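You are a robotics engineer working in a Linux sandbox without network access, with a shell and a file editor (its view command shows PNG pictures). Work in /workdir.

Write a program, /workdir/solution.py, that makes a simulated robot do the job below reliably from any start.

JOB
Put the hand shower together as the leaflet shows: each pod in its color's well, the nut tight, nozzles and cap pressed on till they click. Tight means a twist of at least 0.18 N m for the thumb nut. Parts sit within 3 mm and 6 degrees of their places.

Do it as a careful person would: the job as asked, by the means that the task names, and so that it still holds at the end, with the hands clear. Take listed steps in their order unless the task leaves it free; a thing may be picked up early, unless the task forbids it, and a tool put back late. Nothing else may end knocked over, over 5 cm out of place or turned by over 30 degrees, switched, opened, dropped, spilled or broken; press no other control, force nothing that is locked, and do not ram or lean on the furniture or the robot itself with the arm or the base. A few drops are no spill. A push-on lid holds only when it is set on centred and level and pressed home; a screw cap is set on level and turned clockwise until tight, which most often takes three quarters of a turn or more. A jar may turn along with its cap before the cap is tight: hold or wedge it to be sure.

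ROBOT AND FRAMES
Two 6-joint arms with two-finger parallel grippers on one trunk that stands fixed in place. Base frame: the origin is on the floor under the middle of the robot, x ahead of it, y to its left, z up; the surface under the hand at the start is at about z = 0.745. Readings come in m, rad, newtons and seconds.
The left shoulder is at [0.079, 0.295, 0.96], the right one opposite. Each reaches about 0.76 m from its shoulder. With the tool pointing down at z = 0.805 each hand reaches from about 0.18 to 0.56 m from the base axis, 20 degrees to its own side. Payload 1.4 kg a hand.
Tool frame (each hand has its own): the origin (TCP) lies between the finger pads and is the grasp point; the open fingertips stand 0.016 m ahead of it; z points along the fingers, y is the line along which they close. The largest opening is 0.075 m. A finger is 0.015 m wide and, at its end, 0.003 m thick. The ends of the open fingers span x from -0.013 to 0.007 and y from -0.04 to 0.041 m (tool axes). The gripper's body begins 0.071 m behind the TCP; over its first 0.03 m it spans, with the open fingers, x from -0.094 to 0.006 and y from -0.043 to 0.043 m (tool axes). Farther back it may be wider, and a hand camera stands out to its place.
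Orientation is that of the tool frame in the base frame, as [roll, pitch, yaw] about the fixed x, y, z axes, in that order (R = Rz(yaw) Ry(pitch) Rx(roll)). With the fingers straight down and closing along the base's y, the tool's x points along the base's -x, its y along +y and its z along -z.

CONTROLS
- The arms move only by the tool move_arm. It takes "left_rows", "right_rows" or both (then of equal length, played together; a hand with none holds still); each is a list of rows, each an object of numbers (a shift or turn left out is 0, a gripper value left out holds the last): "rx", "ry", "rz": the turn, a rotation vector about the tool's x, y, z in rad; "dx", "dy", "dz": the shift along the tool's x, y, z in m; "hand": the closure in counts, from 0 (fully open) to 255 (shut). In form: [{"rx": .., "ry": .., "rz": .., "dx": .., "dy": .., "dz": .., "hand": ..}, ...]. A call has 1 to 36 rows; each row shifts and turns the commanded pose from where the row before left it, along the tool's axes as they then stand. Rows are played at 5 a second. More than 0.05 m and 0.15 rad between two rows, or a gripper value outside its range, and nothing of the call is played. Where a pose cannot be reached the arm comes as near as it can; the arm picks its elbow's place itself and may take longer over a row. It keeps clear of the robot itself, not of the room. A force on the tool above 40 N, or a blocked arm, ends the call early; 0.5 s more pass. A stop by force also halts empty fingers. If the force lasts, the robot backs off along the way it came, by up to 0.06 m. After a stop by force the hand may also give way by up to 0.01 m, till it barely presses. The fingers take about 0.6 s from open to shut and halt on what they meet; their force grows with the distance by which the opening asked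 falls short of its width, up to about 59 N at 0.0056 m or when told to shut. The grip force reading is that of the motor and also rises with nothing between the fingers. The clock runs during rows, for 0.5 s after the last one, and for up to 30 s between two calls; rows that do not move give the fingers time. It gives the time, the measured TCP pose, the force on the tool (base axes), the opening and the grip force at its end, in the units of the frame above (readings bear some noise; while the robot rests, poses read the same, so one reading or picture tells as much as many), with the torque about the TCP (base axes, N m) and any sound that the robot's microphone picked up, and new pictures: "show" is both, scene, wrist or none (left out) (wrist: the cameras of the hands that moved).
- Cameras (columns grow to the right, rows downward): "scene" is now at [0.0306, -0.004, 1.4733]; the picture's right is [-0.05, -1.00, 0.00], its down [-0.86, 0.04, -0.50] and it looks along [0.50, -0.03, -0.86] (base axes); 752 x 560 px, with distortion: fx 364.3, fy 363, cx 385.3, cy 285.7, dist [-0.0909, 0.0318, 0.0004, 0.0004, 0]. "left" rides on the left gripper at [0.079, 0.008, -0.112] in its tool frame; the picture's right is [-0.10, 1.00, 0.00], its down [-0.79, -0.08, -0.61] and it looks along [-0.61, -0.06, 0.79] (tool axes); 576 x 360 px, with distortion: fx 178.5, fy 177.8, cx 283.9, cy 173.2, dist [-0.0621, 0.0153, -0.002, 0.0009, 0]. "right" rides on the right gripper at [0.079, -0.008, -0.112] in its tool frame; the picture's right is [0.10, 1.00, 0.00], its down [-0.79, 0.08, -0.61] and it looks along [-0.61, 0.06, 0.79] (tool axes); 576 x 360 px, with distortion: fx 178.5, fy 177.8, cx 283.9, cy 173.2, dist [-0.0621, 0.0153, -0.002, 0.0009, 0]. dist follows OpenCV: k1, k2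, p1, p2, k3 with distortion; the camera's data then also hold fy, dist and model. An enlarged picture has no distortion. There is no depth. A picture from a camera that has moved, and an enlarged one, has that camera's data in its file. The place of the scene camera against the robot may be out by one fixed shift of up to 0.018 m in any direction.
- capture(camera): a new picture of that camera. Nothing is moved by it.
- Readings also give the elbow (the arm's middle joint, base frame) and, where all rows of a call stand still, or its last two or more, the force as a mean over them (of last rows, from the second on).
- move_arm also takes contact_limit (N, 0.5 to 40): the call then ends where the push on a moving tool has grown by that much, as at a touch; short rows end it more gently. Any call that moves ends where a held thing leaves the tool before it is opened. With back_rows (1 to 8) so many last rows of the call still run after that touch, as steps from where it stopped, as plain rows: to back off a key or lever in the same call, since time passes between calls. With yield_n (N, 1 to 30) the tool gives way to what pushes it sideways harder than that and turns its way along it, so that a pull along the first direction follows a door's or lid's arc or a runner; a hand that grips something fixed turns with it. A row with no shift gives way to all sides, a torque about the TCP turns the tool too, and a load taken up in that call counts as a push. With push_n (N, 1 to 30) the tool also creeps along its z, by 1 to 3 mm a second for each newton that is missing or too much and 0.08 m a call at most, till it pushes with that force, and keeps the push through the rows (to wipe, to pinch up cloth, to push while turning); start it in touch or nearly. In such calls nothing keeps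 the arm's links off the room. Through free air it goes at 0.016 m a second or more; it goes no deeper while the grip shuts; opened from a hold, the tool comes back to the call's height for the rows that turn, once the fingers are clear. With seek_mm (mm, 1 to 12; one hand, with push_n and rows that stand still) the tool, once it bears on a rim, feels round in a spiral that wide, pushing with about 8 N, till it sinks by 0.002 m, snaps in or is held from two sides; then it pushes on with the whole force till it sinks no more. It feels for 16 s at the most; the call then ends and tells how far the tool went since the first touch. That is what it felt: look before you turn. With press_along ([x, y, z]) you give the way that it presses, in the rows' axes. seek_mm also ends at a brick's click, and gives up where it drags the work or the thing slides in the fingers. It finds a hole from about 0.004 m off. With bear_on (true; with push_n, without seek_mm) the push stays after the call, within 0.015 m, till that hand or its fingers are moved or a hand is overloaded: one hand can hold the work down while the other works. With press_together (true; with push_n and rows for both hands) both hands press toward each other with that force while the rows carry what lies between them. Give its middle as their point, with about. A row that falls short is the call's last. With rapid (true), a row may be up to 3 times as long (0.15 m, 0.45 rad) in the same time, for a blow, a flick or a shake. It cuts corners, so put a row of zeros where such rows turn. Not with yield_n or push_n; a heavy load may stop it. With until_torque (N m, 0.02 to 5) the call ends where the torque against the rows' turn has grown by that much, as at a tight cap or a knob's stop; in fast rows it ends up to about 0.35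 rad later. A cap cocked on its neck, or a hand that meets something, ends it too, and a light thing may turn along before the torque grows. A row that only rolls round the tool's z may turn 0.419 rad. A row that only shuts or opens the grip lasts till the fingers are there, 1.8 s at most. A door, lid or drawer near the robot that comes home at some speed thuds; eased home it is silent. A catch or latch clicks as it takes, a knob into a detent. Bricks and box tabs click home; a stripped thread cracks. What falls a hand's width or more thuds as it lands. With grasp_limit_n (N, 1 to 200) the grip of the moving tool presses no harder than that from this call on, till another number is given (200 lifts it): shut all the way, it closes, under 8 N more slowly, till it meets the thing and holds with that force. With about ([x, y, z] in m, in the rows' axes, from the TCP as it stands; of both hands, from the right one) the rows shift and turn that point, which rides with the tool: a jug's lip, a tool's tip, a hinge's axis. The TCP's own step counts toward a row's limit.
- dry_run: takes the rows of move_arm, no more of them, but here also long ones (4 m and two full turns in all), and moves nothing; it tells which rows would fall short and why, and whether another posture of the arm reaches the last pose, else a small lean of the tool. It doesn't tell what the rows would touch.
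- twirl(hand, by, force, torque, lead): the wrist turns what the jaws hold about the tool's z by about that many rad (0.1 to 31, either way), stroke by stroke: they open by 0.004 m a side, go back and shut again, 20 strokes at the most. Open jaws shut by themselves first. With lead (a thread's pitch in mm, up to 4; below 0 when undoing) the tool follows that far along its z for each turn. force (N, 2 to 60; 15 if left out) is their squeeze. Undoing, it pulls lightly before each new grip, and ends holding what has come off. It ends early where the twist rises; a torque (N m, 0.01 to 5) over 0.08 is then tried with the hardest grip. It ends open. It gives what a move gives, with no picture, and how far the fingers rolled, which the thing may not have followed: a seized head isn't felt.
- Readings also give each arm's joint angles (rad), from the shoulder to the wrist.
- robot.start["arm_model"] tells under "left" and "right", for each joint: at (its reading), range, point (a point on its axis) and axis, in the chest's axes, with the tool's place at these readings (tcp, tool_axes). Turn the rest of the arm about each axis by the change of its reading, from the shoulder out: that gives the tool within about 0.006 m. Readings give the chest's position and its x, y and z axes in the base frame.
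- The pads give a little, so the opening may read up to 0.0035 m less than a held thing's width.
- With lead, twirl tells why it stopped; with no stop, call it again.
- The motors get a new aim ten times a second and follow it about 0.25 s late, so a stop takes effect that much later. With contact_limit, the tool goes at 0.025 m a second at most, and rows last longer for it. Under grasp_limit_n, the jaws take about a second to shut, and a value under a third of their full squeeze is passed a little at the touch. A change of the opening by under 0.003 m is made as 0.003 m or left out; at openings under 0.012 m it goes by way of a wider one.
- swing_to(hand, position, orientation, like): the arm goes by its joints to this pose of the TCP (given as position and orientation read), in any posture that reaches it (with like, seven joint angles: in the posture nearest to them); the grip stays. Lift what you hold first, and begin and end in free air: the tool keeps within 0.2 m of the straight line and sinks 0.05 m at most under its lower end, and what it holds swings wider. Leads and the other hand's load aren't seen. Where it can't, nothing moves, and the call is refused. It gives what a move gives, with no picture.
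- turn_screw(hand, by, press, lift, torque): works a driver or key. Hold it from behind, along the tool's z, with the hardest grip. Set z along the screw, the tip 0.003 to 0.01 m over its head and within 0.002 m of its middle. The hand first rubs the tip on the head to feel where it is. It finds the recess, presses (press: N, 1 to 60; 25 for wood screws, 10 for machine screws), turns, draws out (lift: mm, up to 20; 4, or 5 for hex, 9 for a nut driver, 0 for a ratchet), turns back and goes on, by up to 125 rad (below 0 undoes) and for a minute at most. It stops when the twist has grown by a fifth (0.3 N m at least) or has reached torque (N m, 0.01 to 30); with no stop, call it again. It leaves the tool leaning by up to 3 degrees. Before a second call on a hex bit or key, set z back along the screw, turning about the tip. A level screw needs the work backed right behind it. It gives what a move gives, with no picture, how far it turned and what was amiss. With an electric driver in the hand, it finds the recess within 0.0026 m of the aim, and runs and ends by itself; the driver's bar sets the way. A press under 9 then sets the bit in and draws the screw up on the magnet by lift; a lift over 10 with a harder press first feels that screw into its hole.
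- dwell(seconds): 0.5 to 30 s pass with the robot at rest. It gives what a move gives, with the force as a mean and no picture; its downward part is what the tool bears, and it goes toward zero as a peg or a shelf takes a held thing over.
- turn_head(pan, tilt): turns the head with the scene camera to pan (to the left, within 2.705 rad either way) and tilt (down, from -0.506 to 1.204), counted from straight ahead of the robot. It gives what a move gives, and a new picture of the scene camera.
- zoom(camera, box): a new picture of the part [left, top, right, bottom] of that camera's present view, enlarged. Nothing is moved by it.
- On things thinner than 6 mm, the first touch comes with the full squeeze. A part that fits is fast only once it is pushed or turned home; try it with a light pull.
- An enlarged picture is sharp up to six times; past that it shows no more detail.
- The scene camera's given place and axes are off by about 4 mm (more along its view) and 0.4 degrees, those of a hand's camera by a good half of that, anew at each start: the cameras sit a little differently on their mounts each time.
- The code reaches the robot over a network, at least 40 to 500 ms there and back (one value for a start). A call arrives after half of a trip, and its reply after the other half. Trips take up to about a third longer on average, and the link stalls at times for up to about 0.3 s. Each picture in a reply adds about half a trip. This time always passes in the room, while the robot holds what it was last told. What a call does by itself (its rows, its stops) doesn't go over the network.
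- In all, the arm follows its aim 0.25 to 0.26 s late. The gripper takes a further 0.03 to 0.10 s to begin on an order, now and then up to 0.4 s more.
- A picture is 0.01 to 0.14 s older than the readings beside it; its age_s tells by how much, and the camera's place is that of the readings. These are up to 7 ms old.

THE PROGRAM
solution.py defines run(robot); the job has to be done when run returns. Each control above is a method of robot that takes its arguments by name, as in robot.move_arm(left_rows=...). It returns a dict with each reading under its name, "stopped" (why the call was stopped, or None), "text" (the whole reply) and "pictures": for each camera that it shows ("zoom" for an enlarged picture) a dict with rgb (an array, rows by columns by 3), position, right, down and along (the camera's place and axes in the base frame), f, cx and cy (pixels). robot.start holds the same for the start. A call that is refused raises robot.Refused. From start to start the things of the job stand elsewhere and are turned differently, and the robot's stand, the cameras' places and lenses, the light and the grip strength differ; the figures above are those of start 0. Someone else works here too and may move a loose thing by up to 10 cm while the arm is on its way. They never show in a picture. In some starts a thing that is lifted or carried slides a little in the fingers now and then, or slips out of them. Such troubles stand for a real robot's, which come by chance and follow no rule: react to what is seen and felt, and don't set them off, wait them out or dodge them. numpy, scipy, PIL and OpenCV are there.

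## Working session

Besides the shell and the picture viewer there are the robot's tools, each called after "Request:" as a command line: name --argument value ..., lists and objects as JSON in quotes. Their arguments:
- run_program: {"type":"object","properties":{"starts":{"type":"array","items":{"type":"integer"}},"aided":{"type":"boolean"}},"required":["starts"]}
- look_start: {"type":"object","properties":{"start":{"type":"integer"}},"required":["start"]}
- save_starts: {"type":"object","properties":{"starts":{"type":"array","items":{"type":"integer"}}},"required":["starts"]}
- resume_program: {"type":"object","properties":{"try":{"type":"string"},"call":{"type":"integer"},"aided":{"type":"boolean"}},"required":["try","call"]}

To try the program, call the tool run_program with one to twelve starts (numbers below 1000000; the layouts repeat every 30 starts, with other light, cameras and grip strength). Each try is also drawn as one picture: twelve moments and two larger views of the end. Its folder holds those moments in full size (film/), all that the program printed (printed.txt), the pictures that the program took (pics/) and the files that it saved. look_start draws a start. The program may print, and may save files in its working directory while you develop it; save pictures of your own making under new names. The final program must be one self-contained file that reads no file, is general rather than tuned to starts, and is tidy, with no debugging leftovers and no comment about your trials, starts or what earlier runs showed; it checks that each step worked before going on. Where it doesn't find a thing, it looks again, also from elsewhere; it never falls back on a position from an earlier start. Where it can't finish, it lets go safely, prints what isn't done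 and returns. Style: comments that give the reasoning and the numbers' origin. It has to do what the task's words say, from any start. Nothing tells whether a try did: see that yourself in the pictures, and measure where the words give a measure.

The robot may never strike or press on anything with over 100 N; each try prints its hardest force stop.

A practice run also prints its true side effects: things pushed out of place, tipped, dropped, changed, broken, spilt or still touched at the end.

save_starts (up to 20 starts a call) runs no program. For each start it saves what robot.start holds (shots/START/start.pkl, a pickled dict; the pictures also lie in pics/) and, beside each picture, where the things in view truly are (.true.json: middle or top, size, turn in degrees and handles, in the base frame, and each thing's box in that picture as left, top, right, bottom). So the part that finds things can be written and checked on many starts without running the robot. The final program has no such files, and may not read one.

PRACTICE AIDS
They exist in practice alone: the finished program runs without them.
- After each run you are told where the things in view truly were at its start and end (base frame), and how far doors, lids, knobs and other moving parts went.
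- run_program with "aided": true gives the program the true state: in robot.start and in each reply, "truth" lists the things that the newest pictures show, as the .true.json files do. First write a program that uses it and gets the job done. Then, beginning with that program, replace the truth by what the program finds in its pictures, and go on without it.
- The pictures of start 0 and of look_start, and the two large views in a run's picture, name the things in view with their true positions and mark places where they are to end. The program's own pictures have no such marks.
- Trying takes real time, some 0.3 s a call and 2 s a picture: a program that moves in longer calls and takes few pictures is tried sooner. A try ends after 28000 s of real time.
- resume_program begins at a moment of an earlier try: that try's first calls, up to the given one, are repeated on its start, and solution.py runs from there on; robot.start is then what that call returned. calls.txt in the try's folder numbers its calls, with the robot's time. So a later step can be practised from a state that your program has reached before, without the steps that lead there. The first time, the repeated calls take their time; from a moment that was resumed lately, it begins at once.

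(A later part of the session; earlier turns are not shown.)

```bash
cd /workdir && cat parts/50_hand.py parts/60_table.py parts/70_plan.py
```

```text
# ---------------------------------------------------------------- a hand and its camera

def backed(poses, rise):
    """Tool poses drawn back along the fingers until they are `rise` higher."""
    along = poses[..., :3, 2]
    return shifted(poses, along * rise / along[..., 2:])


def aim_off(misses):
    """What to add to a command, given by how much each earlier try of it fell short."""
    return np.clip(sum(miss / (count + 1.5) for count, miss in enumerate(misses)), -4 * MM, 4 * MM)


class Hand(Arm):
    """An arm with its gripper and camera.

    The tool truly lies some millimetres and degrees from where it is read, and the scene camera,
    which gives the parts' places, has errors of its own. All of that is kept as the hand's error,
    and is estimated from how standing things look to the hand's camera.
    """
    TIP = np.array([1, 0, 15.5]) * MM    # between the fingertips, in the tool frame
    PADS = frame((1 * MM, 0, 10 * MM))   # where the pads bear on a part
    WIDEST = 75 * MM
    FOUND, SURE = 0.3, 0.42              # shares of a shape's edges that make a fit credible

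    def __init__(self, robot, side):
        super().__init__(robot, side)
        self.lens = Lens(robot.start['pictures'][side])
        self.mount = self.given_mount = inverse(self.pose) @ self.lens.pose
        self.calibrated = False
        self.error = np.zeros(6)         # shift; turn about the arm's cross and long axes and about z
        self.doubt = np.diag([12 * MM, 12 * MM, 5 * MM, 3 * DEG, 3 * DEG, 3 * DEG]) ** 2
        self.looked_from, self.looked_under = self.q, self.force
        self.held = None
        self.grip = np.eye(4)            # pose of the held part in the tool frame

    def truly(self, pose, error):
        out = ray(bearing(pose[:2, 3] - self.chain.hub))
        spin = np.r_[error[3] * np.array([-out[1], out[0]]) + error[4] * out, error[5]]
        # The turn arises in the wrist, 0.2 m up the tool; the shift is that of an upright tool.
        return nudged(pose, np.r_[error[:3] + np.cross(spin, 0.2 * (pose[:3, 2] + UP)), spin])

    @property
    def hub(self):
        return self.chain.hub + self.error[:2]

    @property
    def true(self):
        return self.truly(self.pose, self.error)

    def asked(self, poses):
        """What the readings have to say for the tool to be truly at these poses."""
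        poses = np.reshape(poses, (-1, 4, 4))
        rough = [self.truly(pose, -self.error) for pose in poses]
        return np.array([pose @ inverse(self.truly(pose, self.error)) for pose in rough]) @ poses

    @property
    def carried(self):
        """Pose of the held part."""
        return self.true @ self.grip

    def skin(self, opening):
        """Points over the hand and what it holds, in the tool frame."""
        points = Fingers(opening).skin(self.mount)
        return np.vstack([points, apply(self.grip, self.held.shape.skin())]) if self.held else points

    # -- moving

    def move(self, *goals, step=8 * MM, **options):
        """Go to true poses, one after the other, along straight lines."""
        self.follow(self.straight(self.asked(goals), step), **options)

    def can_reach(self, poses):
        return self.chain.solve(self.asked(poses))[1] > 0.03

    def raised(self, pose, rise):
        """A true pose lifted, and drawn in as far as the shorter reach up there demands."""
        inward = np.r_[ray(bearing(self.hub - pose[:2, 3])), 0]
        poses = [shifted(pose, UP * rise + inward * pull) for pull in np.arange(0, 0.2, 0.01)]
        return poses[np.argmax(self.can_reach(poses))]

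    def lift(self, rise):
        self.move(self.raised(self.true, rise), step=12 * MM)

    def descend(self, above, goal, misses):
        """Come down to a pose, aiming off by the `misses` of earlier tries, and add this one's.

        A short correction would drown in the joints' friction, so each try comes from `above`.
        """
        self.move(above, shifted(goal, aim_off(misses)), step=7 * MM)
        misses.append(goal[:3, 3] - self.true[:3, 3])

    def wrist_turn(self, shift, point, roll=0.0):
        """The turn of the wrist's joints that shifts a point of the tool along the table."""
        rates = self.rates(point)[:2]
        return np.r_[0, 0, 0, np.linalg.solve(rates[:, 3:5], shift - roll * rates[:, 5]), roll]

    def inch(self, shift, point):
        """Shift a point that rides with the tool along the table, to about half a millimetre.

        The big joints stick and then jump by millimetres, so the two wrist joints do it alone.
        A dying shake leaves them in the middle of their play.
        """
        middle = self.q + self.wrist_turn(shift, point) + self.PLAY.mean(0)
        shake = np.linspace(32e-3, 7e-3, 11) * (-1) ** np.arange(11)
        self.send([*middle + np.outer(shake, (0, 0, 0, 1, 1, 0)), middle], rest=1)

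    def drift(self, point):
        """How far a point of the tool moves along the table for each unit that a dip lowers it."""
        rate = self.rates(point)[:, 1]
        return rate[:2] / -rate[2]

    def dip(self, depth, point):
        """Lower a point by the shoulder alone: however it sticks, the point keeps to a known line."""
        aim = self.aim.copy()
        aim[1] = max(aim[1], self.q[1] + self.PLAY[0, 1]) + depth / -self.rates(point)[2, 1]
        self.send(np.linspace(self.aim, aim, 6)[1:], rest=2)

    def stir(self, shift, point, radius, wiggle=0.0):
        """Work a part that rests on a rim toward its hole, which seems to be `shift` away.

        The wrist's aim spirals round that place. Friction lets the part trail the aim as on a
        leash, so it is first drawn to the middle and then swept round it. Meanwhile it is rolled
        to and fro by `wiggle`.
        """
        middle = self.aim + self.wrist_turn(shift, point)
        self.send([middle + self.wrist_turn(radius * (0.5 + row / 40) * ray(row * np.pi / 4), point,
                                            wiggle * np.sin(row * np.pi / 5))
                   for row in range(21)] + [middle], rest=1)

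    def press(self, force):
        """Push straight down with `force` (N): each joint is aimed beyond where it is by its load."""
        bend = self.jacobian[2] * -force / self.STIFFNESS
        half = np.ptp(self.PLAY, axis=0) / 2
        aim = self.q + bend + self.PLAY.mean(0) + half * np.tanh(bend / half)
        self.send(np.linspace(self.aim, aim, 4)[1:], rest=2)

    def open(self, opening):
        counts = int(np.clip(round(255 * (1 - opening / self.WIDEST)), 0, 255))
        self.send([self.aim], hand=counts, grasp_limit_n=200)

    def shut(self):
        # Enough to press a nozzle home by friction, which takes 14 N.
        self.send([self.aim], hand=255, grasp_limit_n=40)

    def spans(self, kind):
        """Whether the opening is that of a kind of part; the pads give by up to 3.5 mm."""
        return abs(self.width / MM - kind.width) < 5

    # -- seeing

    def mistrust(self, aside, up, angle):
        self.doubt = self.doubt + np.diag([aside, aside, up, angle, angle, angle]) ** 2

    def look(self, points):
        """An enlarged picture round some points (base frame)."""
        # The errors change with posture and load, and a little with every move (the gears' backlash).
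        moved = min(1.0, norm((self.q - self.looked_from)[1:5]))
        load = abs(self.force[2] - self.looked_under[2])
        self.mistrust((0.2 + 5 * moved) * MM, (0.3 + 3.5 * moved + 0.4 * load) * MM,
                      (0.05 + 0.7 * moved + 0.04 * load) * DEG)
        self.looked_from, self.looked_under = self.q, self.force
        box = self.lens.box(apply(inverse(self.true @ self.mount), points))
        picture = Picture(self.listen(self.robot.zoom(camera=self.side, box=box))['pictures']['zoom'])
        self.pose = picture.pose @ inverse(self.given_mount)
        return picture

    def calibrate(self):
        """Find how the camera sits on its mount from how it sees the open fingers."""
        self.open(self.WIDEST)
        outline = Fingers(self.width).outline()
        picture = self.look(apply(self.true, outline.lines.reshape(-1, 3) * MM * (1, 1.1, 1)))
        match = picture.fit(outline, lambda x: inverse(nudged(self.mount, x)),
                            np.diag([2.5 * MM] * 3 + [0.25 * DEG] * 3) ** 2)
        if match.quality > self.FOUND:
            self.mount, self.calibrated = nudged(self.mount, match.x), True

    def screens(self, picture, with_held):
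        """What the fingers and the held part hide: as a test for edge points and as a mask."""
        solids = [(Fingers(self.width), np.eye(4))]
        if with_held and self.held:
            solids.append((self.held.shape, self.grip))

        def hidden(pose, points):
            covered = np.zeros(len(points), bool)
            for solid, place in solids:
                from_camera = inverse(place) @ self.mount
                covered |= solid.hides(from_camera[:3, 3], apply(from_camera @ pose, points))
            return covered

        columns, rows = np.meshgrid(*(np.arange(1.5, size, 4) for size in picture.size))
        rays = (np.c_[columns.ravel(), rows.ravel()] - picture.centre) / picture.focal
        mask = hidden(np.eye(4), 0.5 * np.c_[rays, np.ones(len(rays))]).reshape(rows.shape)
        mask = cv2.dilate(mask.astype(np.float32), np.ones((3, 3)))
        return hidden, cv2.resize(mask, tuple(picture.size))

    def match(self, picture, part, screens):
        """Fit a part on the table; the unknowns are its place and yaw, and this hand's errors."""
        cov = np.zeros((9, 9))
        cov[:3, :3] = np.diag([part.doubt, part.doubt, (6 if part.tilt else 3) * DEG]) ** 2
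        cov[3:, 3:] = self.doubt

        def pose_of(x):
            return inverse(self.truly(self.pose, self.error + x[3:]) @ self.mount) @ part.corrected(x)

        # Work on the body can turn it by several degrees, which the coarse search does not cover.
        hops = np.outer((-10, -5, 5, 10), np.eye(9)[2]) * DEG if part.kind.symmetry else ()
        return picture.fit(part.shape, pose_of, cov, *screens, hops=hops)

    def measure(self, picture, part):
        """Correct a part's place and this hand's errors from a picture; tells if it was found."""
        match = self.match(picture, part, self.screens(picture, with_held=True))
        if match.quality < self.FOUND:
            return False
        part.xy, part.yaw, part.doubt = part.xy + match.x[:2], part.yaw + match.x[2], 1.5 * MM
        self.error, self.doubt = self.error + match.x[3:], match.cov[3:, 3:]
        return True

    def recognise(self, picture, part):
        """Find which way up a small part lies; tells whether that is news."""
        kind, screens = part.kind, self.screens(picture, with_held=False)
        match, stance = self.match(picture, part, screens), part
        if match.quality < 0.7:
            rival, other = max(((self.match(picture, other, screens), other) for other in part.stances()),
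                               key=lambda found: found[0].quality)
            if rival.quality > max(self.SURE, match.quality + 0.1):
                match, stance = rival, other
        tilt, yaw = stance.tilt, stance.yaw
        eye = inverse(match.pose)[:3, 3]
        end, height = ('top', kind.shape.rim()[1]) if eye[2] > 0 else ('foot', 0)
        if kind.pattern and match.quality > self.SURE and abs(eye[2] - height * MM) > 0.25 * norm(eye):
            # Three quarters or more on a patterned end; a third at the most on a plain one.
            if (picture.busyness(match.pose, height) > 0.55) != (end == kind.pattern):
                tilt, yaw = 180 - tilt, yaw + np.pi
        news = tilt != part.tilt or tilt % 180 and abs(wrap(yaw - part.yaw)) > 20 * DEG
        part.tilt, part.yaw = tilt, yaw
        return bool(news)

    def feel(self, picture, doubt):
        """Fit the held part: corrects how it sits in the fingers. Tells if it was found."""
        screens = self.screens(picture, with_held=False)

        def search(doubt, swivel=0.0):
            # The pads centre the part and square it; it can slide and swivel between them.
            def grip(x):
                return nudged(self.PADS, x + (0, 0, 0, 0, swivel, 0)) @ inverse(self.PADS) @ self.grip

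            cov = np.diag([doubt, 0.3 * doubt, doubt, 3 * doubt, 20 * doubt, 10 * doubt]) ** 2
            match = picture.fit(self.held.shape, lambda x: inverse(self.mount) @ grip(x), cov, *screens)
            return match.quality, grip(match.x)

        quality, grip = search(doubt)
        if quality < self.SURE:
            wide = max((search(4 * MM, swivel * DEG) for swivel in range(-60, 61, 12)),
                       key=lambda found: found[0])
            if wide[0] > max(self.SURE, quality + 0.1):
                quality, grip = wide
        if quality > self.FOUND:
            self.grip = grip
        return quality > self.FOUND

    def inspect(self, picture, body, seat, rest):
        """Fit a part in its seat among the `rest`: its rise and turn there, or None if it is not seen."""
        to_camera = inverse(self.true @ self.mount)
        to_body = inverse(to_camera @ body.pose)
        behind_fingers, blind = self.screens(picture, with_held=False)

        def hidden(pose, points):
            return behind_fingers(pose, points) | rest.hides(to_body[:3, 3], apply(to_body @ pose, points))

        match = picture.fit(seat.kind.shape,
                            lambda x: to_camera @ nudged(seat.pose(body), np.r_[x[:3], 0, 0, x[3]]),
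                            np.diag([0.4 * MM, 0.4 * MM, 3 * MM, 3 * DEG]) ** 2, hidden, blind)
        return match.x[2:] if match.quality > self.FOUND else None


# ---------------------------------------------------------------- what stands on the table

class Table:
    """The parts, the things that are none of our business, and the free room between them."""

    def __init__(self):
        self.body = None
        self.loose = []
        self.others = np.zeros((0, 5))
        self.bare = None         # map of where the head sees bare table
        self.inland = None       # map of the distance to the table's edge
        self.vacant = []         # places at which a hand's camera has missed a part

    def tubes(self, without=()):
        """Everything in the way as upright tubes: x, y, inner and outer radius, top (m)."""
        return np.vstack([self.others] + [part.tubes() for part in (self.body, *self.loose)
                                          if part and part not in without])

    def clearance(self, poses, skin, without=()):
        """For each tool pose, the least distance between the skin's points and anything standing."""
        tubes = self.tubes(without)
        extent = np.linalg.norm(skin, axis=1).max() + 0.04
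        gaps = []
        for pose in np.reshape(poses, (-1, 4, 4)):
            near = tubes[np.linalg.norm(tubes[:, :2] - pose[:2, 3], axis=1) < extent + tubes[:, 3]]
            points = apply(pose, skin)[:, None]
            radius = np.linalg.norm(points[..., :2] - near[:, :2], axis=2)
            aside = np.maximum(radius - near[:, 3], near[:, 2] - radius)
            gaps.append(np.maximum(aside, points[..., 2] - near[:, 4]).min(initial=0.04))
        return np.array(gaps)

    def margin(self, points):
        """How far points (x, y) are from the table's edge."""
        cells = ((Overview.FAR_LEFT - points) / MM).astype(int)
        return self.inland[tuple(cells.clip(0, np.array(self.inland.shape) - 1).T)]


# ---------------------------------------------------------------- choosing how to grip and go

def around(part_pose, kind, margin):
    """Points round a part, for framing it in a picture."""
    reach = kind.radius * MM + margin
    return apply(part_pose, [(*reach * ray(angle), z) for angle in np.arange(8) * np.pi / 4
                             for z in (0, kind.height * MM)])


class Planner:
    """Chooses hands, grips, paths and places by reach and clearance."""
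    TILTS = np.array([0, 8, 16, 24, 32, 40, 46, 50, 53]) * DEG
    STEEPEST = 17 * DEG      # a part held more aslant than this is not fitted but gripped anew
    GAPE = 7 * MM            # between each pad and a part as the fingers go down round it
    RELEASE = 3.5 * MM       # and as they leave it
    OVER = 16 * MM           # height at which a hand or a held part arrives over its target

    def __init__(self, table, hands):
        self.table, self.hands = table, hands
        self.tried = []          # poses in which a hand has gone for a part

    def cost(self, hand, poses, high, skin, without, spare=1.0):
        """Cost of working at tool poses that are approached from `high`; inf where it cannot be."""
        cost = np.full(len(poses), np.inf)
        over_table = (poses[:, 2, :3] @ skin[skin[:, 2] < 0].T).min(1) + poses[:, 2, 3] - TABLE
        # Dry runs show that the robot's body keeps the wrist, 0.2 m up the tool, beyond x = 0.21 m.
        free = (over_table > 8 * MM) & (high[:, 0, 3] - 0.2 * high[:, 0, 2] > 0.21)
        if not free.any():
            return cost
        out = poses[:, :3, 3] - (*hand.hub, 0)
        out *= (1, 1, 0) / np.linalg.norm(out[:, :2], axis=1, keepdims=True)
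        # The pose has to stay in reach when the camera has corrected it by a centimetre.
        q, room = hand.chain.solve(hand.asked(shifted([poses, high], spare * 12 * MM * out)))
        room = room.reshape(2, -1).min(0)
        for i in np.flatnonzero(free & (room > spare * 0.08)):
            gap = self.table.clearance([poses[i], (poses[i] + high[i]) / 2], skin, without).min()
            if gap > spare * 1.5 * MM:
                cost[i] = (0.3 * abs(q[i, 5]) + 2 * max(0, 0.3 - room[i])
                           + 0.25 * max(0, 10 - gap / MM, 14 - over_table[i] / MM))
        return cost

    def grasp(self, part, yaw, tilt, side):
        """The tool's pose round a part; the fingers lean by `tilt` toward `yaw` from the part's."""
        kind = part.kind
        axes = turn(UP * (part.yaw + yaw)) @ turn((0, -tilt, 0)) @ DOWN
        tip = np.r_[part.xy, TABLE + kind.tip * MM]
        if part.tilt:
            tip = apply(part.pose, kind.waist) + axes @ (Hand.TIP - Hand.PADS[:3, 3])
        # Leaning dips the corner of the fingertips, which lies 5.5 mm off their middle.
        tip[2] = max(tip[2], TABLE + (2.5 + 5.5 * max(0, np.sin(tilt))) * MM)
        return frame(tip + axes @ ((0, side * kind.offset * MM, 0) - Hand.TIP), axes)

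    def approach(self, kind):
        """How far the fingers come down from where they first see a part."""
        return (max(kind.height, 26) - kind.tip) * MM + self.OVER

    def grasps(self, hand, part, spare=1.0):
        """Ways for a hand to take a part, cheapest first: (cost, yaw, tilt, side)."""
        kind = part.kind
        yaws, tilts = bearing(part.xy - hand.hub) - part.yaw + np.arange(-105, 106, 15) * DEG, self.TILTS
        if kind is SHOWER:
            # With the pads along the handle its weight cannot swivel the post between them.
            yaws = np.array([-90, 90]) * DEG
        if part.tilt:
            # The hand stands a part up by swinging from one lean to the opposite one.
            yaws, tilts = (0, np.pi) if part.tilt < 180 else yaws, np.r_[tilts, -37 * DEG, -40 * DEG]
        ways = list(itertools.product(yaws, tilts, (1, -1) if kind.offset else (1,)))
        poses = np.array([self.grasp(part, *way) for way in ways])
        skin = Fingers(kind.width * MM + 2 * self.GAPE).skin(hand.mount)
        costs = self.cost(hand, poses, backed(poses, self.approach(kind)), skin, (part,), spare)
        sight_line = np.linspace(hand.mount[:3, 3], Hand.PADS[:3, 3], 12)
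        for i in np.flatnonzero(np.isfinite(costs)):
            hidden = self.table.clearance(poses[i], sight_line, (part,))[0] < 0
            # If the part is still there, then that way of gripping it has failed.
            failed = sum(norm(pose[:3, 3] - poses[i, :3, 3]) < 0.02 and norm(pose - poses[i]) < 0.5
                         for pose in self.tried)
            costs[i] += abs(ways[i][1]) / DEG / 8 + 3 * hidden + failed
        return [(costs[i], *ways[i]) for i in np.argsort(costs) if np.isfinite(costs[i])]

    def setting(self, hand, part, grip, target, spare=1.0):
        """The cheapest way to set a held part on a target: cost and the part's yaw."""
        yaws = target.yaws
        poses = np.array([target.tool(part, grip, yaw, target.height) for yaw in yaws])
        skin = np.vstack([Fingers(part.kind.width * MM + 2 * gap).skin(hand.mount)
                          for gap in (0, self.RELEASE)])
        high = shifted(poses, UP * (target.over - target.height))
        costs = self.cost(hand, poses, high, skin, (part,), spare)
        return costs.min(), yaws[costs.argmin()]

    def transfer(self, part, target, steepest=np.pi, spare=1.0):
        """The cheapest (hand, way of gripping) that takes a part to a target, or None."""
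        options = [(cost, hand, way) for hand in self.hands
                   for cost, *way in self.grasps(hand, part, spare) if way[1] <= steepest]
        best, choice = np.inf, None
        for cost, hand, way in sorted(options, key=lambda option: option[0]):
            if cost < best:
                grip = inverse(self.grasp(part, *way)) @ part.pose
                cost += self.setting(hand, part, grip, target)[0]
                if cost < best:
                    best, choice = cost, (hand, way)
        return choice

    def handy(self, kind, spot, tilt):
        """The yaws in which to lay a part down so that a hand can tip it further up from there."""
        def tips(yaw):
            return bool(self.transfer(Part(kind, spot, yaw, tilt), Target(spot, ROUND, 90 * (tilt > 95))))

        if tilt % 180:
            return ROUND[[tips(yaw) for yaw in ROUND]]
        return ROUND if not tilt or tips(0) else []

    def fingertip(self, part, out, heading, tilt, roll):
        """The pose in which the shut fingers press on a part to drag it toward `heading`."""
        radius, height = part.kind.shape.rim() * MM
        # A small part is pressed behind its middle, lest it tip; a large one at its near edge.
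        spot = -0.6 * radius * ray(heading) if radius < 20 * MM else (7 * MM - radius) * ray(out)
        axes = turn(UP * out) @ turn((0, -tilt, 0)) @ DOWN @ turn(UP * roll)
        corners = np.vstack(Fingers(0).pieces()[:-1]) @ axes.T
        return frame(np.r_[part.xy + spot, TABLE + height] - corners[corners[:, 2].argmin()], axes)

    def dragging(self, hand, part, length):
        """The cheapest way to drag a part inward: the arguments for `fingertip`, or None."""
        out = bearing(part.xy - hand.hub)
        tubes = self.table.tubes(without=(part,))

        def crowding(angle):
            path = part.xy - np.outer((0.3, 0.65, 1), length * ray(out + angle))
            gaps = np.linalg.norm(path[:, None] - tubes[:, :2], axis=2) - tubes[:, 3]
            return abs(angle) + 100 * max(0, (part.kind.radius + 20) * MM - gaps.min())

        heading = out + np.pi + min(np.arange(-60, 61, 15) * DEG, key=crowding)
        # The fingers stand 44 mm off the wrist's axis, so a rolled hand reaches farther.
        ways = [(out, heading, tilt * DEG, roll * DEG)
                for tilt in (0, 20, 36, 44, 48, 52, 56, 60) for roll in (-90, -60, 0, 60, 90)]
        poses = np.array([self.fingertip(part, *way) for way in ways])
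        ends = shifted(poses, np.r_[length * ray(heading), 0])
        costs = self.cost(hand, poses, ends, Fingers(0).skin(hand.mount), (part,), spare=0.3)
        costs += [way[2] for way in ways]
        return ways[costs.argmin()] if np.isfinite(costs.min()) else None

    def route(self, hand, goal):
        """A path to a true pose: the lowest one that passes well over everything."""
        skin = hand.skin(max(hand.width, 30 * MM))
        without = (hand.held,)
        ends = np.array([hand.true, goal])
        wanted = min(20 * MM, self.table.clearance(ends, skin, without).min() - 2 * MM)
        last = hand.reach(hand.asked(goal))[0]
        best, path = -np.inf, None
        for rise in (0, 0.025, 0.05, 0.08, 0.12, 0.17):
            stops = [hand.q]
            for end in ends:
                lift = ends[:, 2, 3].min() + rise - end[2, 3]
                if lift > 0:
                    q, room = hand.chain.solve(hand.asked(hand.raised(end, lift)))
                    stops += list(q[room > 0])
            legs = list(zip(stops, stops[1:] + [last]))
            fine = np.vstack([hand.between(*leg, pace=0.3) for leg in legs])
            poses = [hand.truly(pose, hand.error) for pose in hand.chain.forward(fine)[0]]
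            lowest = min(apply(pose, skin)[:, 2].min() for pose in poses) - TABLE
            gap = min(lowest + 10 * MM, self.table.clearance(poses, skin, without).min())
            if gap > best:
                best, path = gap, np.vstack([hand.between(*leg) for leg in legs])
            if gap >= wanted:
                break
        return path


@dataclass
class Target:
    """Where and how a part is to be set."""
    xy: np.ndarray
    yaws: np.ndarray         # that it may have there
    tilt: int = 0
    height: float = 0.0      # above the table
    over: float = 50 * MM    # height at which it arrives

    def tool(self, part, grip, yaw, height):
        """The pose of a tool that holds a part here; a lying one is rolled so that the hand is on top."""
        roll = -bearing(grip[2, :2]) if self.tilt % 180 else 0
        return (standing(self.xy, yaw, height) @ part.kind.resting(self.tilt * DEG)
                @ frame(axes=turn(UP * roll)) @ inverse(grip))
```

```bash
cd /workdir && cat parts/80_job.py
```

```text
# ---------------------------------------------------------------- looking round and moving parts

class Handler:
    """Finds, takes and sets down parts; one hand works at a time while the other waits aside."""

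    def __init__(self, robot):
        self.robot = robot
        self.hands = [Hand(robot, side) for side in ('left', 'right')]
        self.table = Table()
        self.planner = Planner(self.table, self.hands)
        self.out = list(self.hands)      # hands that are over the table
        self.todo = list(ORDER)
        self.seats = []
        self.well_colours = None

    def travel(self, hand, goal):
        self.park(but=hand)
        if not self.out:
            hand.anchor()
        self.out = [hand]
        hand.follow(self.planner.route(hand, goal))

    def park(self, but=None):
        """Take hands aside, out of each other's way and of the scene camera's view."""
        for hand in [hand for hand in self.out if hand is not but]:
            outward = np.sign(hand.hub[1])
            rest = frame((*hand.hub + (0.07, outward * 0.2), TABLE + 0.235),
                         turn(UP * outward * 50 * DEG) @ DOWN)
            hand.follow(self.planner.route(hand, rest))
            self.out.remove(hand)

    def overview(self, camera, lens, **options):
        """The table from a camera's present place, from tiles that are enlarged three times."""
        area = np.linspace(Overview.NEAR_RIGHT, Overview.FAR_LEFT, 5).T
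        marks = [(x, y, TABLE) for x, y in itertools.product(*area)]
        pixels = lens.project(apply(inverse(lens.pose), marks)).clip(0, lens.size)
        size = lens.size / 3
        corners = [np.linspace(low, high - step, int(np.ceil((high - low) / step - 1e-6)))
                   for low, high, step in zip(pixels.min(0), pixels.max(0), size)]
        boxes = [np.r_[corner, corner + size].tolist() for corner in itertools.product(*corners)]
        return Overview([self.robot.zoom(camera=camera, box=box)['pictures']['zoom'] for box in boxes],
                        **options)

    def survey(self):
        """Look the table over for all parts; the body and the one that is next have to be found."""
        table, most = self.table, 0
        self.park()
        for pan in (0.0, 0.35, -0.35):
            view = self.overview('scene', Lens(self.robot.turn_head(pan=pan, tilt=0.95)['pictures']['scene']))
            found = view.find(self.todo, assembled(self.seats), table.vacant)
            bodies = [part for part in found if part.kind is SHOWER]
            if bodies and len(found) > most:
                most, table.body = len(found), bodies[0]
                table.loose = [part for part in found if part is not table.body]
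                table.bare, (table.inland, table.others) = view.bare, view.ground(found)
                self.well_colours = self.well_colours or view.well_colours(table.body)
            if most > len(self.todo):
                return
        if not most:
            raise Trouble('the body is not to be seen')
        if any(part.kind is self.todo[0] for part in table.loose):
            return
        # The hands' cameras see behind the things that hide a part from the head.
        for hand, aside in itertools.product(self.hands, (0.06, 0.3)):
            self.travel(hand, frame((0.36, np.sign(hand.hub[1]) * aside, TABLE + 0.2), DOWN))
            lens = Lens(self.robot.capture(camera=hand.side)['pictures'][hand.side])
            view = self.overview(hand.side, lens, correction=hand.true @ hand.mount @ inverse(lens.pose),
                                 bare=table.bare)
            for part in view.find(self.todo, table.body.shape, table.vacant):
                if part.kind is self.todo[0] and norm(part.xy - table.body.xy) > 0.06:
                    part.doubt = 12 * MM
                    return table.loose.append(part)
        raise Trouble(f'the {self.todo[0].name} is not to be seen')

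    def sight(self, hand, part, doubt, any_way_up=False):
        """Measure a part on the table with a hand's camera; gives the picture."""
        part.doubt = max(part.doubt, doubt)
        margin = 3 * np.sqrt(part.doubt ** 2 + hand.doubt[0, 0]) + 8 * MM
        picture = hand.look(around(part.pose, part.kind, margin))
        news = any_way_up and part.kind.rests and hand.recognise(picture, part)
        if not hand.measure(picture, part):
            self.table.vacant.append(part.xy)
            raise Trouble(f'the {part.kind.name} is not where it was')
        if news:
            raise Tipped(f'the {part.kind.name} lies {part.tilt} degrees from upright')
        return picture

    def check_hold(self, hand, picture=None):
        """Measure how the held part sits in the fingers; it must not have swivelled much."""
        kind, before = hand.held.kind, hand.grip
        if not hand.spans(kind):
            raise Trouble(f'the {kind.name} is not in the fingers')
        found = picture and hand.feel(picture, 0.7 * MM)
        found = found or hand.feel(hand.look(around(hand.carried, kind, 9 * MM)), 2.5 * MM)
        if not found or lean(inverse(before) @ hand.grip) > 8 * DEG:
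            raise Trouble(f'the {kind.name} has shifted in the fingers')

    def approach(self, hand, part, pose):
        """Bring the open fingers above a pose at a part, and measure the part."""
        self.travel(hand, backed(pose, self.planner.approach(part.kind)))
        if not hand.calibrated:
            hand.calibrate()
        hand.open(part.kind.width * MM + 2 * self.planner.GAPE)
        self.sight(hand, part, 5 * MM, any_way_up=True)

    def take(self, hand, part, way):
        kind, planner = part.kind, self.planner
        planner.tried.append(planner.grasp(part, *way))
        self.approach(hand, part, planner.tried[-1])
        goal, misses = planner.grasp(part, *way), []
        for back in (planner.approach(kind) - 8 * MM, *[12 * MM] * 5):
            hand.descend(backed(goal, back), goal, misses)
            self.sight(hand, part, 2.5 * MM)
            goal = planner.grasp(part, *way)
            miss = inverse(hand.true) @ goal
            across, along = miss[:2, 3], miss[2, 3]
            if norm(across) < 6 * MM and abs(along) < 2 * MM and lean(miss) < 1.5 * DEG:
                if norm(across) > 1.5 * MM:
                    hand.inch(hand.true[:2, :2] @ across, Hand.TIP)
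                # The pads overlap a nozzle's band by only 7 mm.
                if abs(goal[2, 3] - hand.true[2, 3]) < 2 * MM:
                    break
        hand.shut()
        hand.held, hand.grip = part, inverse(hand.true) @ part.pose
        hand.grip[1, 3] = -way[2] * kind.offset * MM
        hand.lift(45 * MM)
        self.check_hold(hand)

    def over(self, hand, target):
        """Carry the held part to above a target; gives the yaw that it is to have there."""
        for spare in (1, 0.1):
            cost, yaw = self.planner.setting(hand, hand.held, hand.grip, target, spare)
            if np.isfinite(cost):
                self.travel(hand, target.tool(hand.held, hand.grip, yaw, target.over))
                return yaw
        raise Trouble(f'the {hand.held.kind.name} cannot be set down as it is held')

    def let_go(self, hand):
        hand.relax()
        hand.open(hand.width + 2 * self.planner.RELEASE + 2 * MM)
        hand.held = None

    def put(self, hand, target):
        """Set the held part down on the table."""
        part = hand.held
        yaw = self.over(hand, target)
        hand.feel(hand.look(around(hand.carried, part.kind, 9 * MM)), 1.5 * MM)
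        hand.move(target.tool(part, hand.grip, yaw, 8 * MM), step=10 * MM, settle=False)
        hand.move(target.tool(part, hand.grip, yaw, -5 * MM), step=3 * MM, settle=False, rest=1)
        if hand.carried[2, 3] - TABLE - part.kind.resting(target.tilt * DEG)[2, 3] > 8 * MM and hand.force[2] > 8:
            raise Trouble(f'something is under the {part.kind.name}')
        part.xy, part.tilt = apply(hand.carried, part.kind.waist)[:2], target.tilt
        part.yaw = bearing(hand.carried[:2, 2 if part.tilt % 180 else 0])
        self.let_go(hand)
        hand.lift(self.planner.approach(part.kind))
        self.sight(hand, part, 4 * MM, any_way_up=True)

    def free_spots(self, part, hands, keep_off=(), tilt=0):
        """Targets on free table where one of these hands, upright, can take a part; best first."""
        table = self.table
        spots = np.mgrid[0.2:0.56:0.015, -0.5:0.5:0.015].reshape(2, -1).T
        tubes = np.vstack([table.tubes(without=(part,)), *keep_off])
        gap = np.linalg.norm(spots[:, None] - tubes[:, :2], axis=2) - tubes[:, 3]
        gap = (gap - 25 * MM * (tubes[:, 4] > TABLE + 0.05)).min(1)
        gap = np.minimum(gap, table.margin(spots) + 10 * MM) - part.kind.radius * MM
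        away = np.min([np.abs(np.linalg.norm(spots - hand.hub, axis=1) - 0.36) for hand in hands], axis=0)
        cost = (np.maximum(0, 0.045 - gap) * 10 + np.maximum(0, away - 0.07) * 5
                + np.linalg.norm(spots - part.xy, axis=1))
        cost[gap < 18 * MM] = np.inf
        for _ in range(12):
            if np.isfinite(cost.min()):
                spot = spots[cost.argmin()]
                yaws = self.planner.handy(part.kind, spot, tilt)
                if len(yaws):
                    yield Target(spot, yaws, tilt)
                cost[np.linalg.norm(spots - spot, axis=1) < 0.04] = np.inf

    def shift(self, part, targets):
        """Move a part to the first of these targets that a hand can take it to; tells if one could."""
        for spare, target in ((spare, target) for target in targets for spare in (1, 0.3)):
            choice = self.planner.transfer(part, target, spare=spare)
            if choice:
                self.take(choice[0], part, choice[1])
                self.put(choice[0], target)
                return True
        return False

    def drag(self, part):
        """Draw a part that no grip reaches nearer, with the shut fingertips pressed on its top."""
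        planner, length = self.planner, 70 * MM
        hand = min(self.hands, key=lambda hand: norm(part.xy - hand.hub))
        way = planner.dragging(hand, part, length)
        if not way:
            raise Trouble(f'there is no way to move the {part.kind.name}')
        self.approach(hand, part, planner.fingertip(part, *way))
        hand.open(0)
        misses = []
        for _ in range(6):
            hover = shifted(planner.fingertip(part, *way), np.r_[-hand.drift(Hand.TIP), 1] * 7 * MM)
            hand.descend(backed(hover, 12 * MM), hover, misses)
            self.sight(hand, part, 2.5 * MM)
            miss = planner.fingertip(part, *way)[:3, 3] - hand.true[:3, 3]
            if norm(miss[:2] + miss[2] * hand.drift(Hand.TIP)) < 2 * MM:
                break
        for _ in range(3):
            # At this reach the shoulder sticks so hard that one dip may fall short.
            gap = hand.true[2, 3] - planner.fingertip(part, *way)[2, 3]
            if gap > 1.5 * MM:
                hand.dip(gap + 2 * MM, Hand.TIP)
        # The pads grip better than the table does, so a light push takes the part along.
        pull = np.r_[length * ray(way[1]), 0]
        hand.move(shifted(hand.true, pull), step=5 * MM, settle=False, push=2.5)
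        part.xy = part.xy + pull[:2]
        hand.relax()
        hand.lift(35 * MM)
        self.sight(hand, part, 8 * MM, any_way_up=True)

    def ferry(self, part, hands, keep_off=()):
        """Bring a part to stand upright on a free spot within easy reach of one of these hands."""
        for _ in range(5):
            # A hand tips a part by a quarter turn at most; failing that, it lays it more handily.
            tilts = [tilt for tilt in (0, *part.kind.rests) if 0 <= part.tilt - tilt < 95]
            if not any(self.shift(part, self.free_spots(part, hands, keep_off, tilt)) for tilt in tilts):
                self.drag(part)
            elif not part.tilt:
                return
        raise Trouble(f'the {part.kind.name} cannot be gripped')

    def withdraw(self):
        """After trouble: get the hands clear, and put back what one of them still holds."""
        for hand in self.out:
            part = hand.held
            if not part or hand.width < 4 * MM:
                self.let_go(hand)
            low = apply(hand.true, hand.skin(hand.width))[:, 2].min() - TABLE
            if low < 0.1:
                # Higher than the finished shower, whatever the hand was in or beside.
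                hand.lift(0.105 - low)
            if hand.held:
                yaws = np.array([part.yaw]) if part.kind is SHOWER else ROUND
                spots = [part.xy] + [target.xy for target in self.free_spots(part, [hand])]
                for tilt, spot in itertools.product((0, *part.kind.rests), spots):
                    target = Target(spot, yaws, tilt)
                    if np.isfinite(self.planner.setting(hand, part, hand.grip, target, 0.1)[0]):
                        return self.put(hand, target)
                raise Trouble(f'there is no place for the {part.kind.name}')
```

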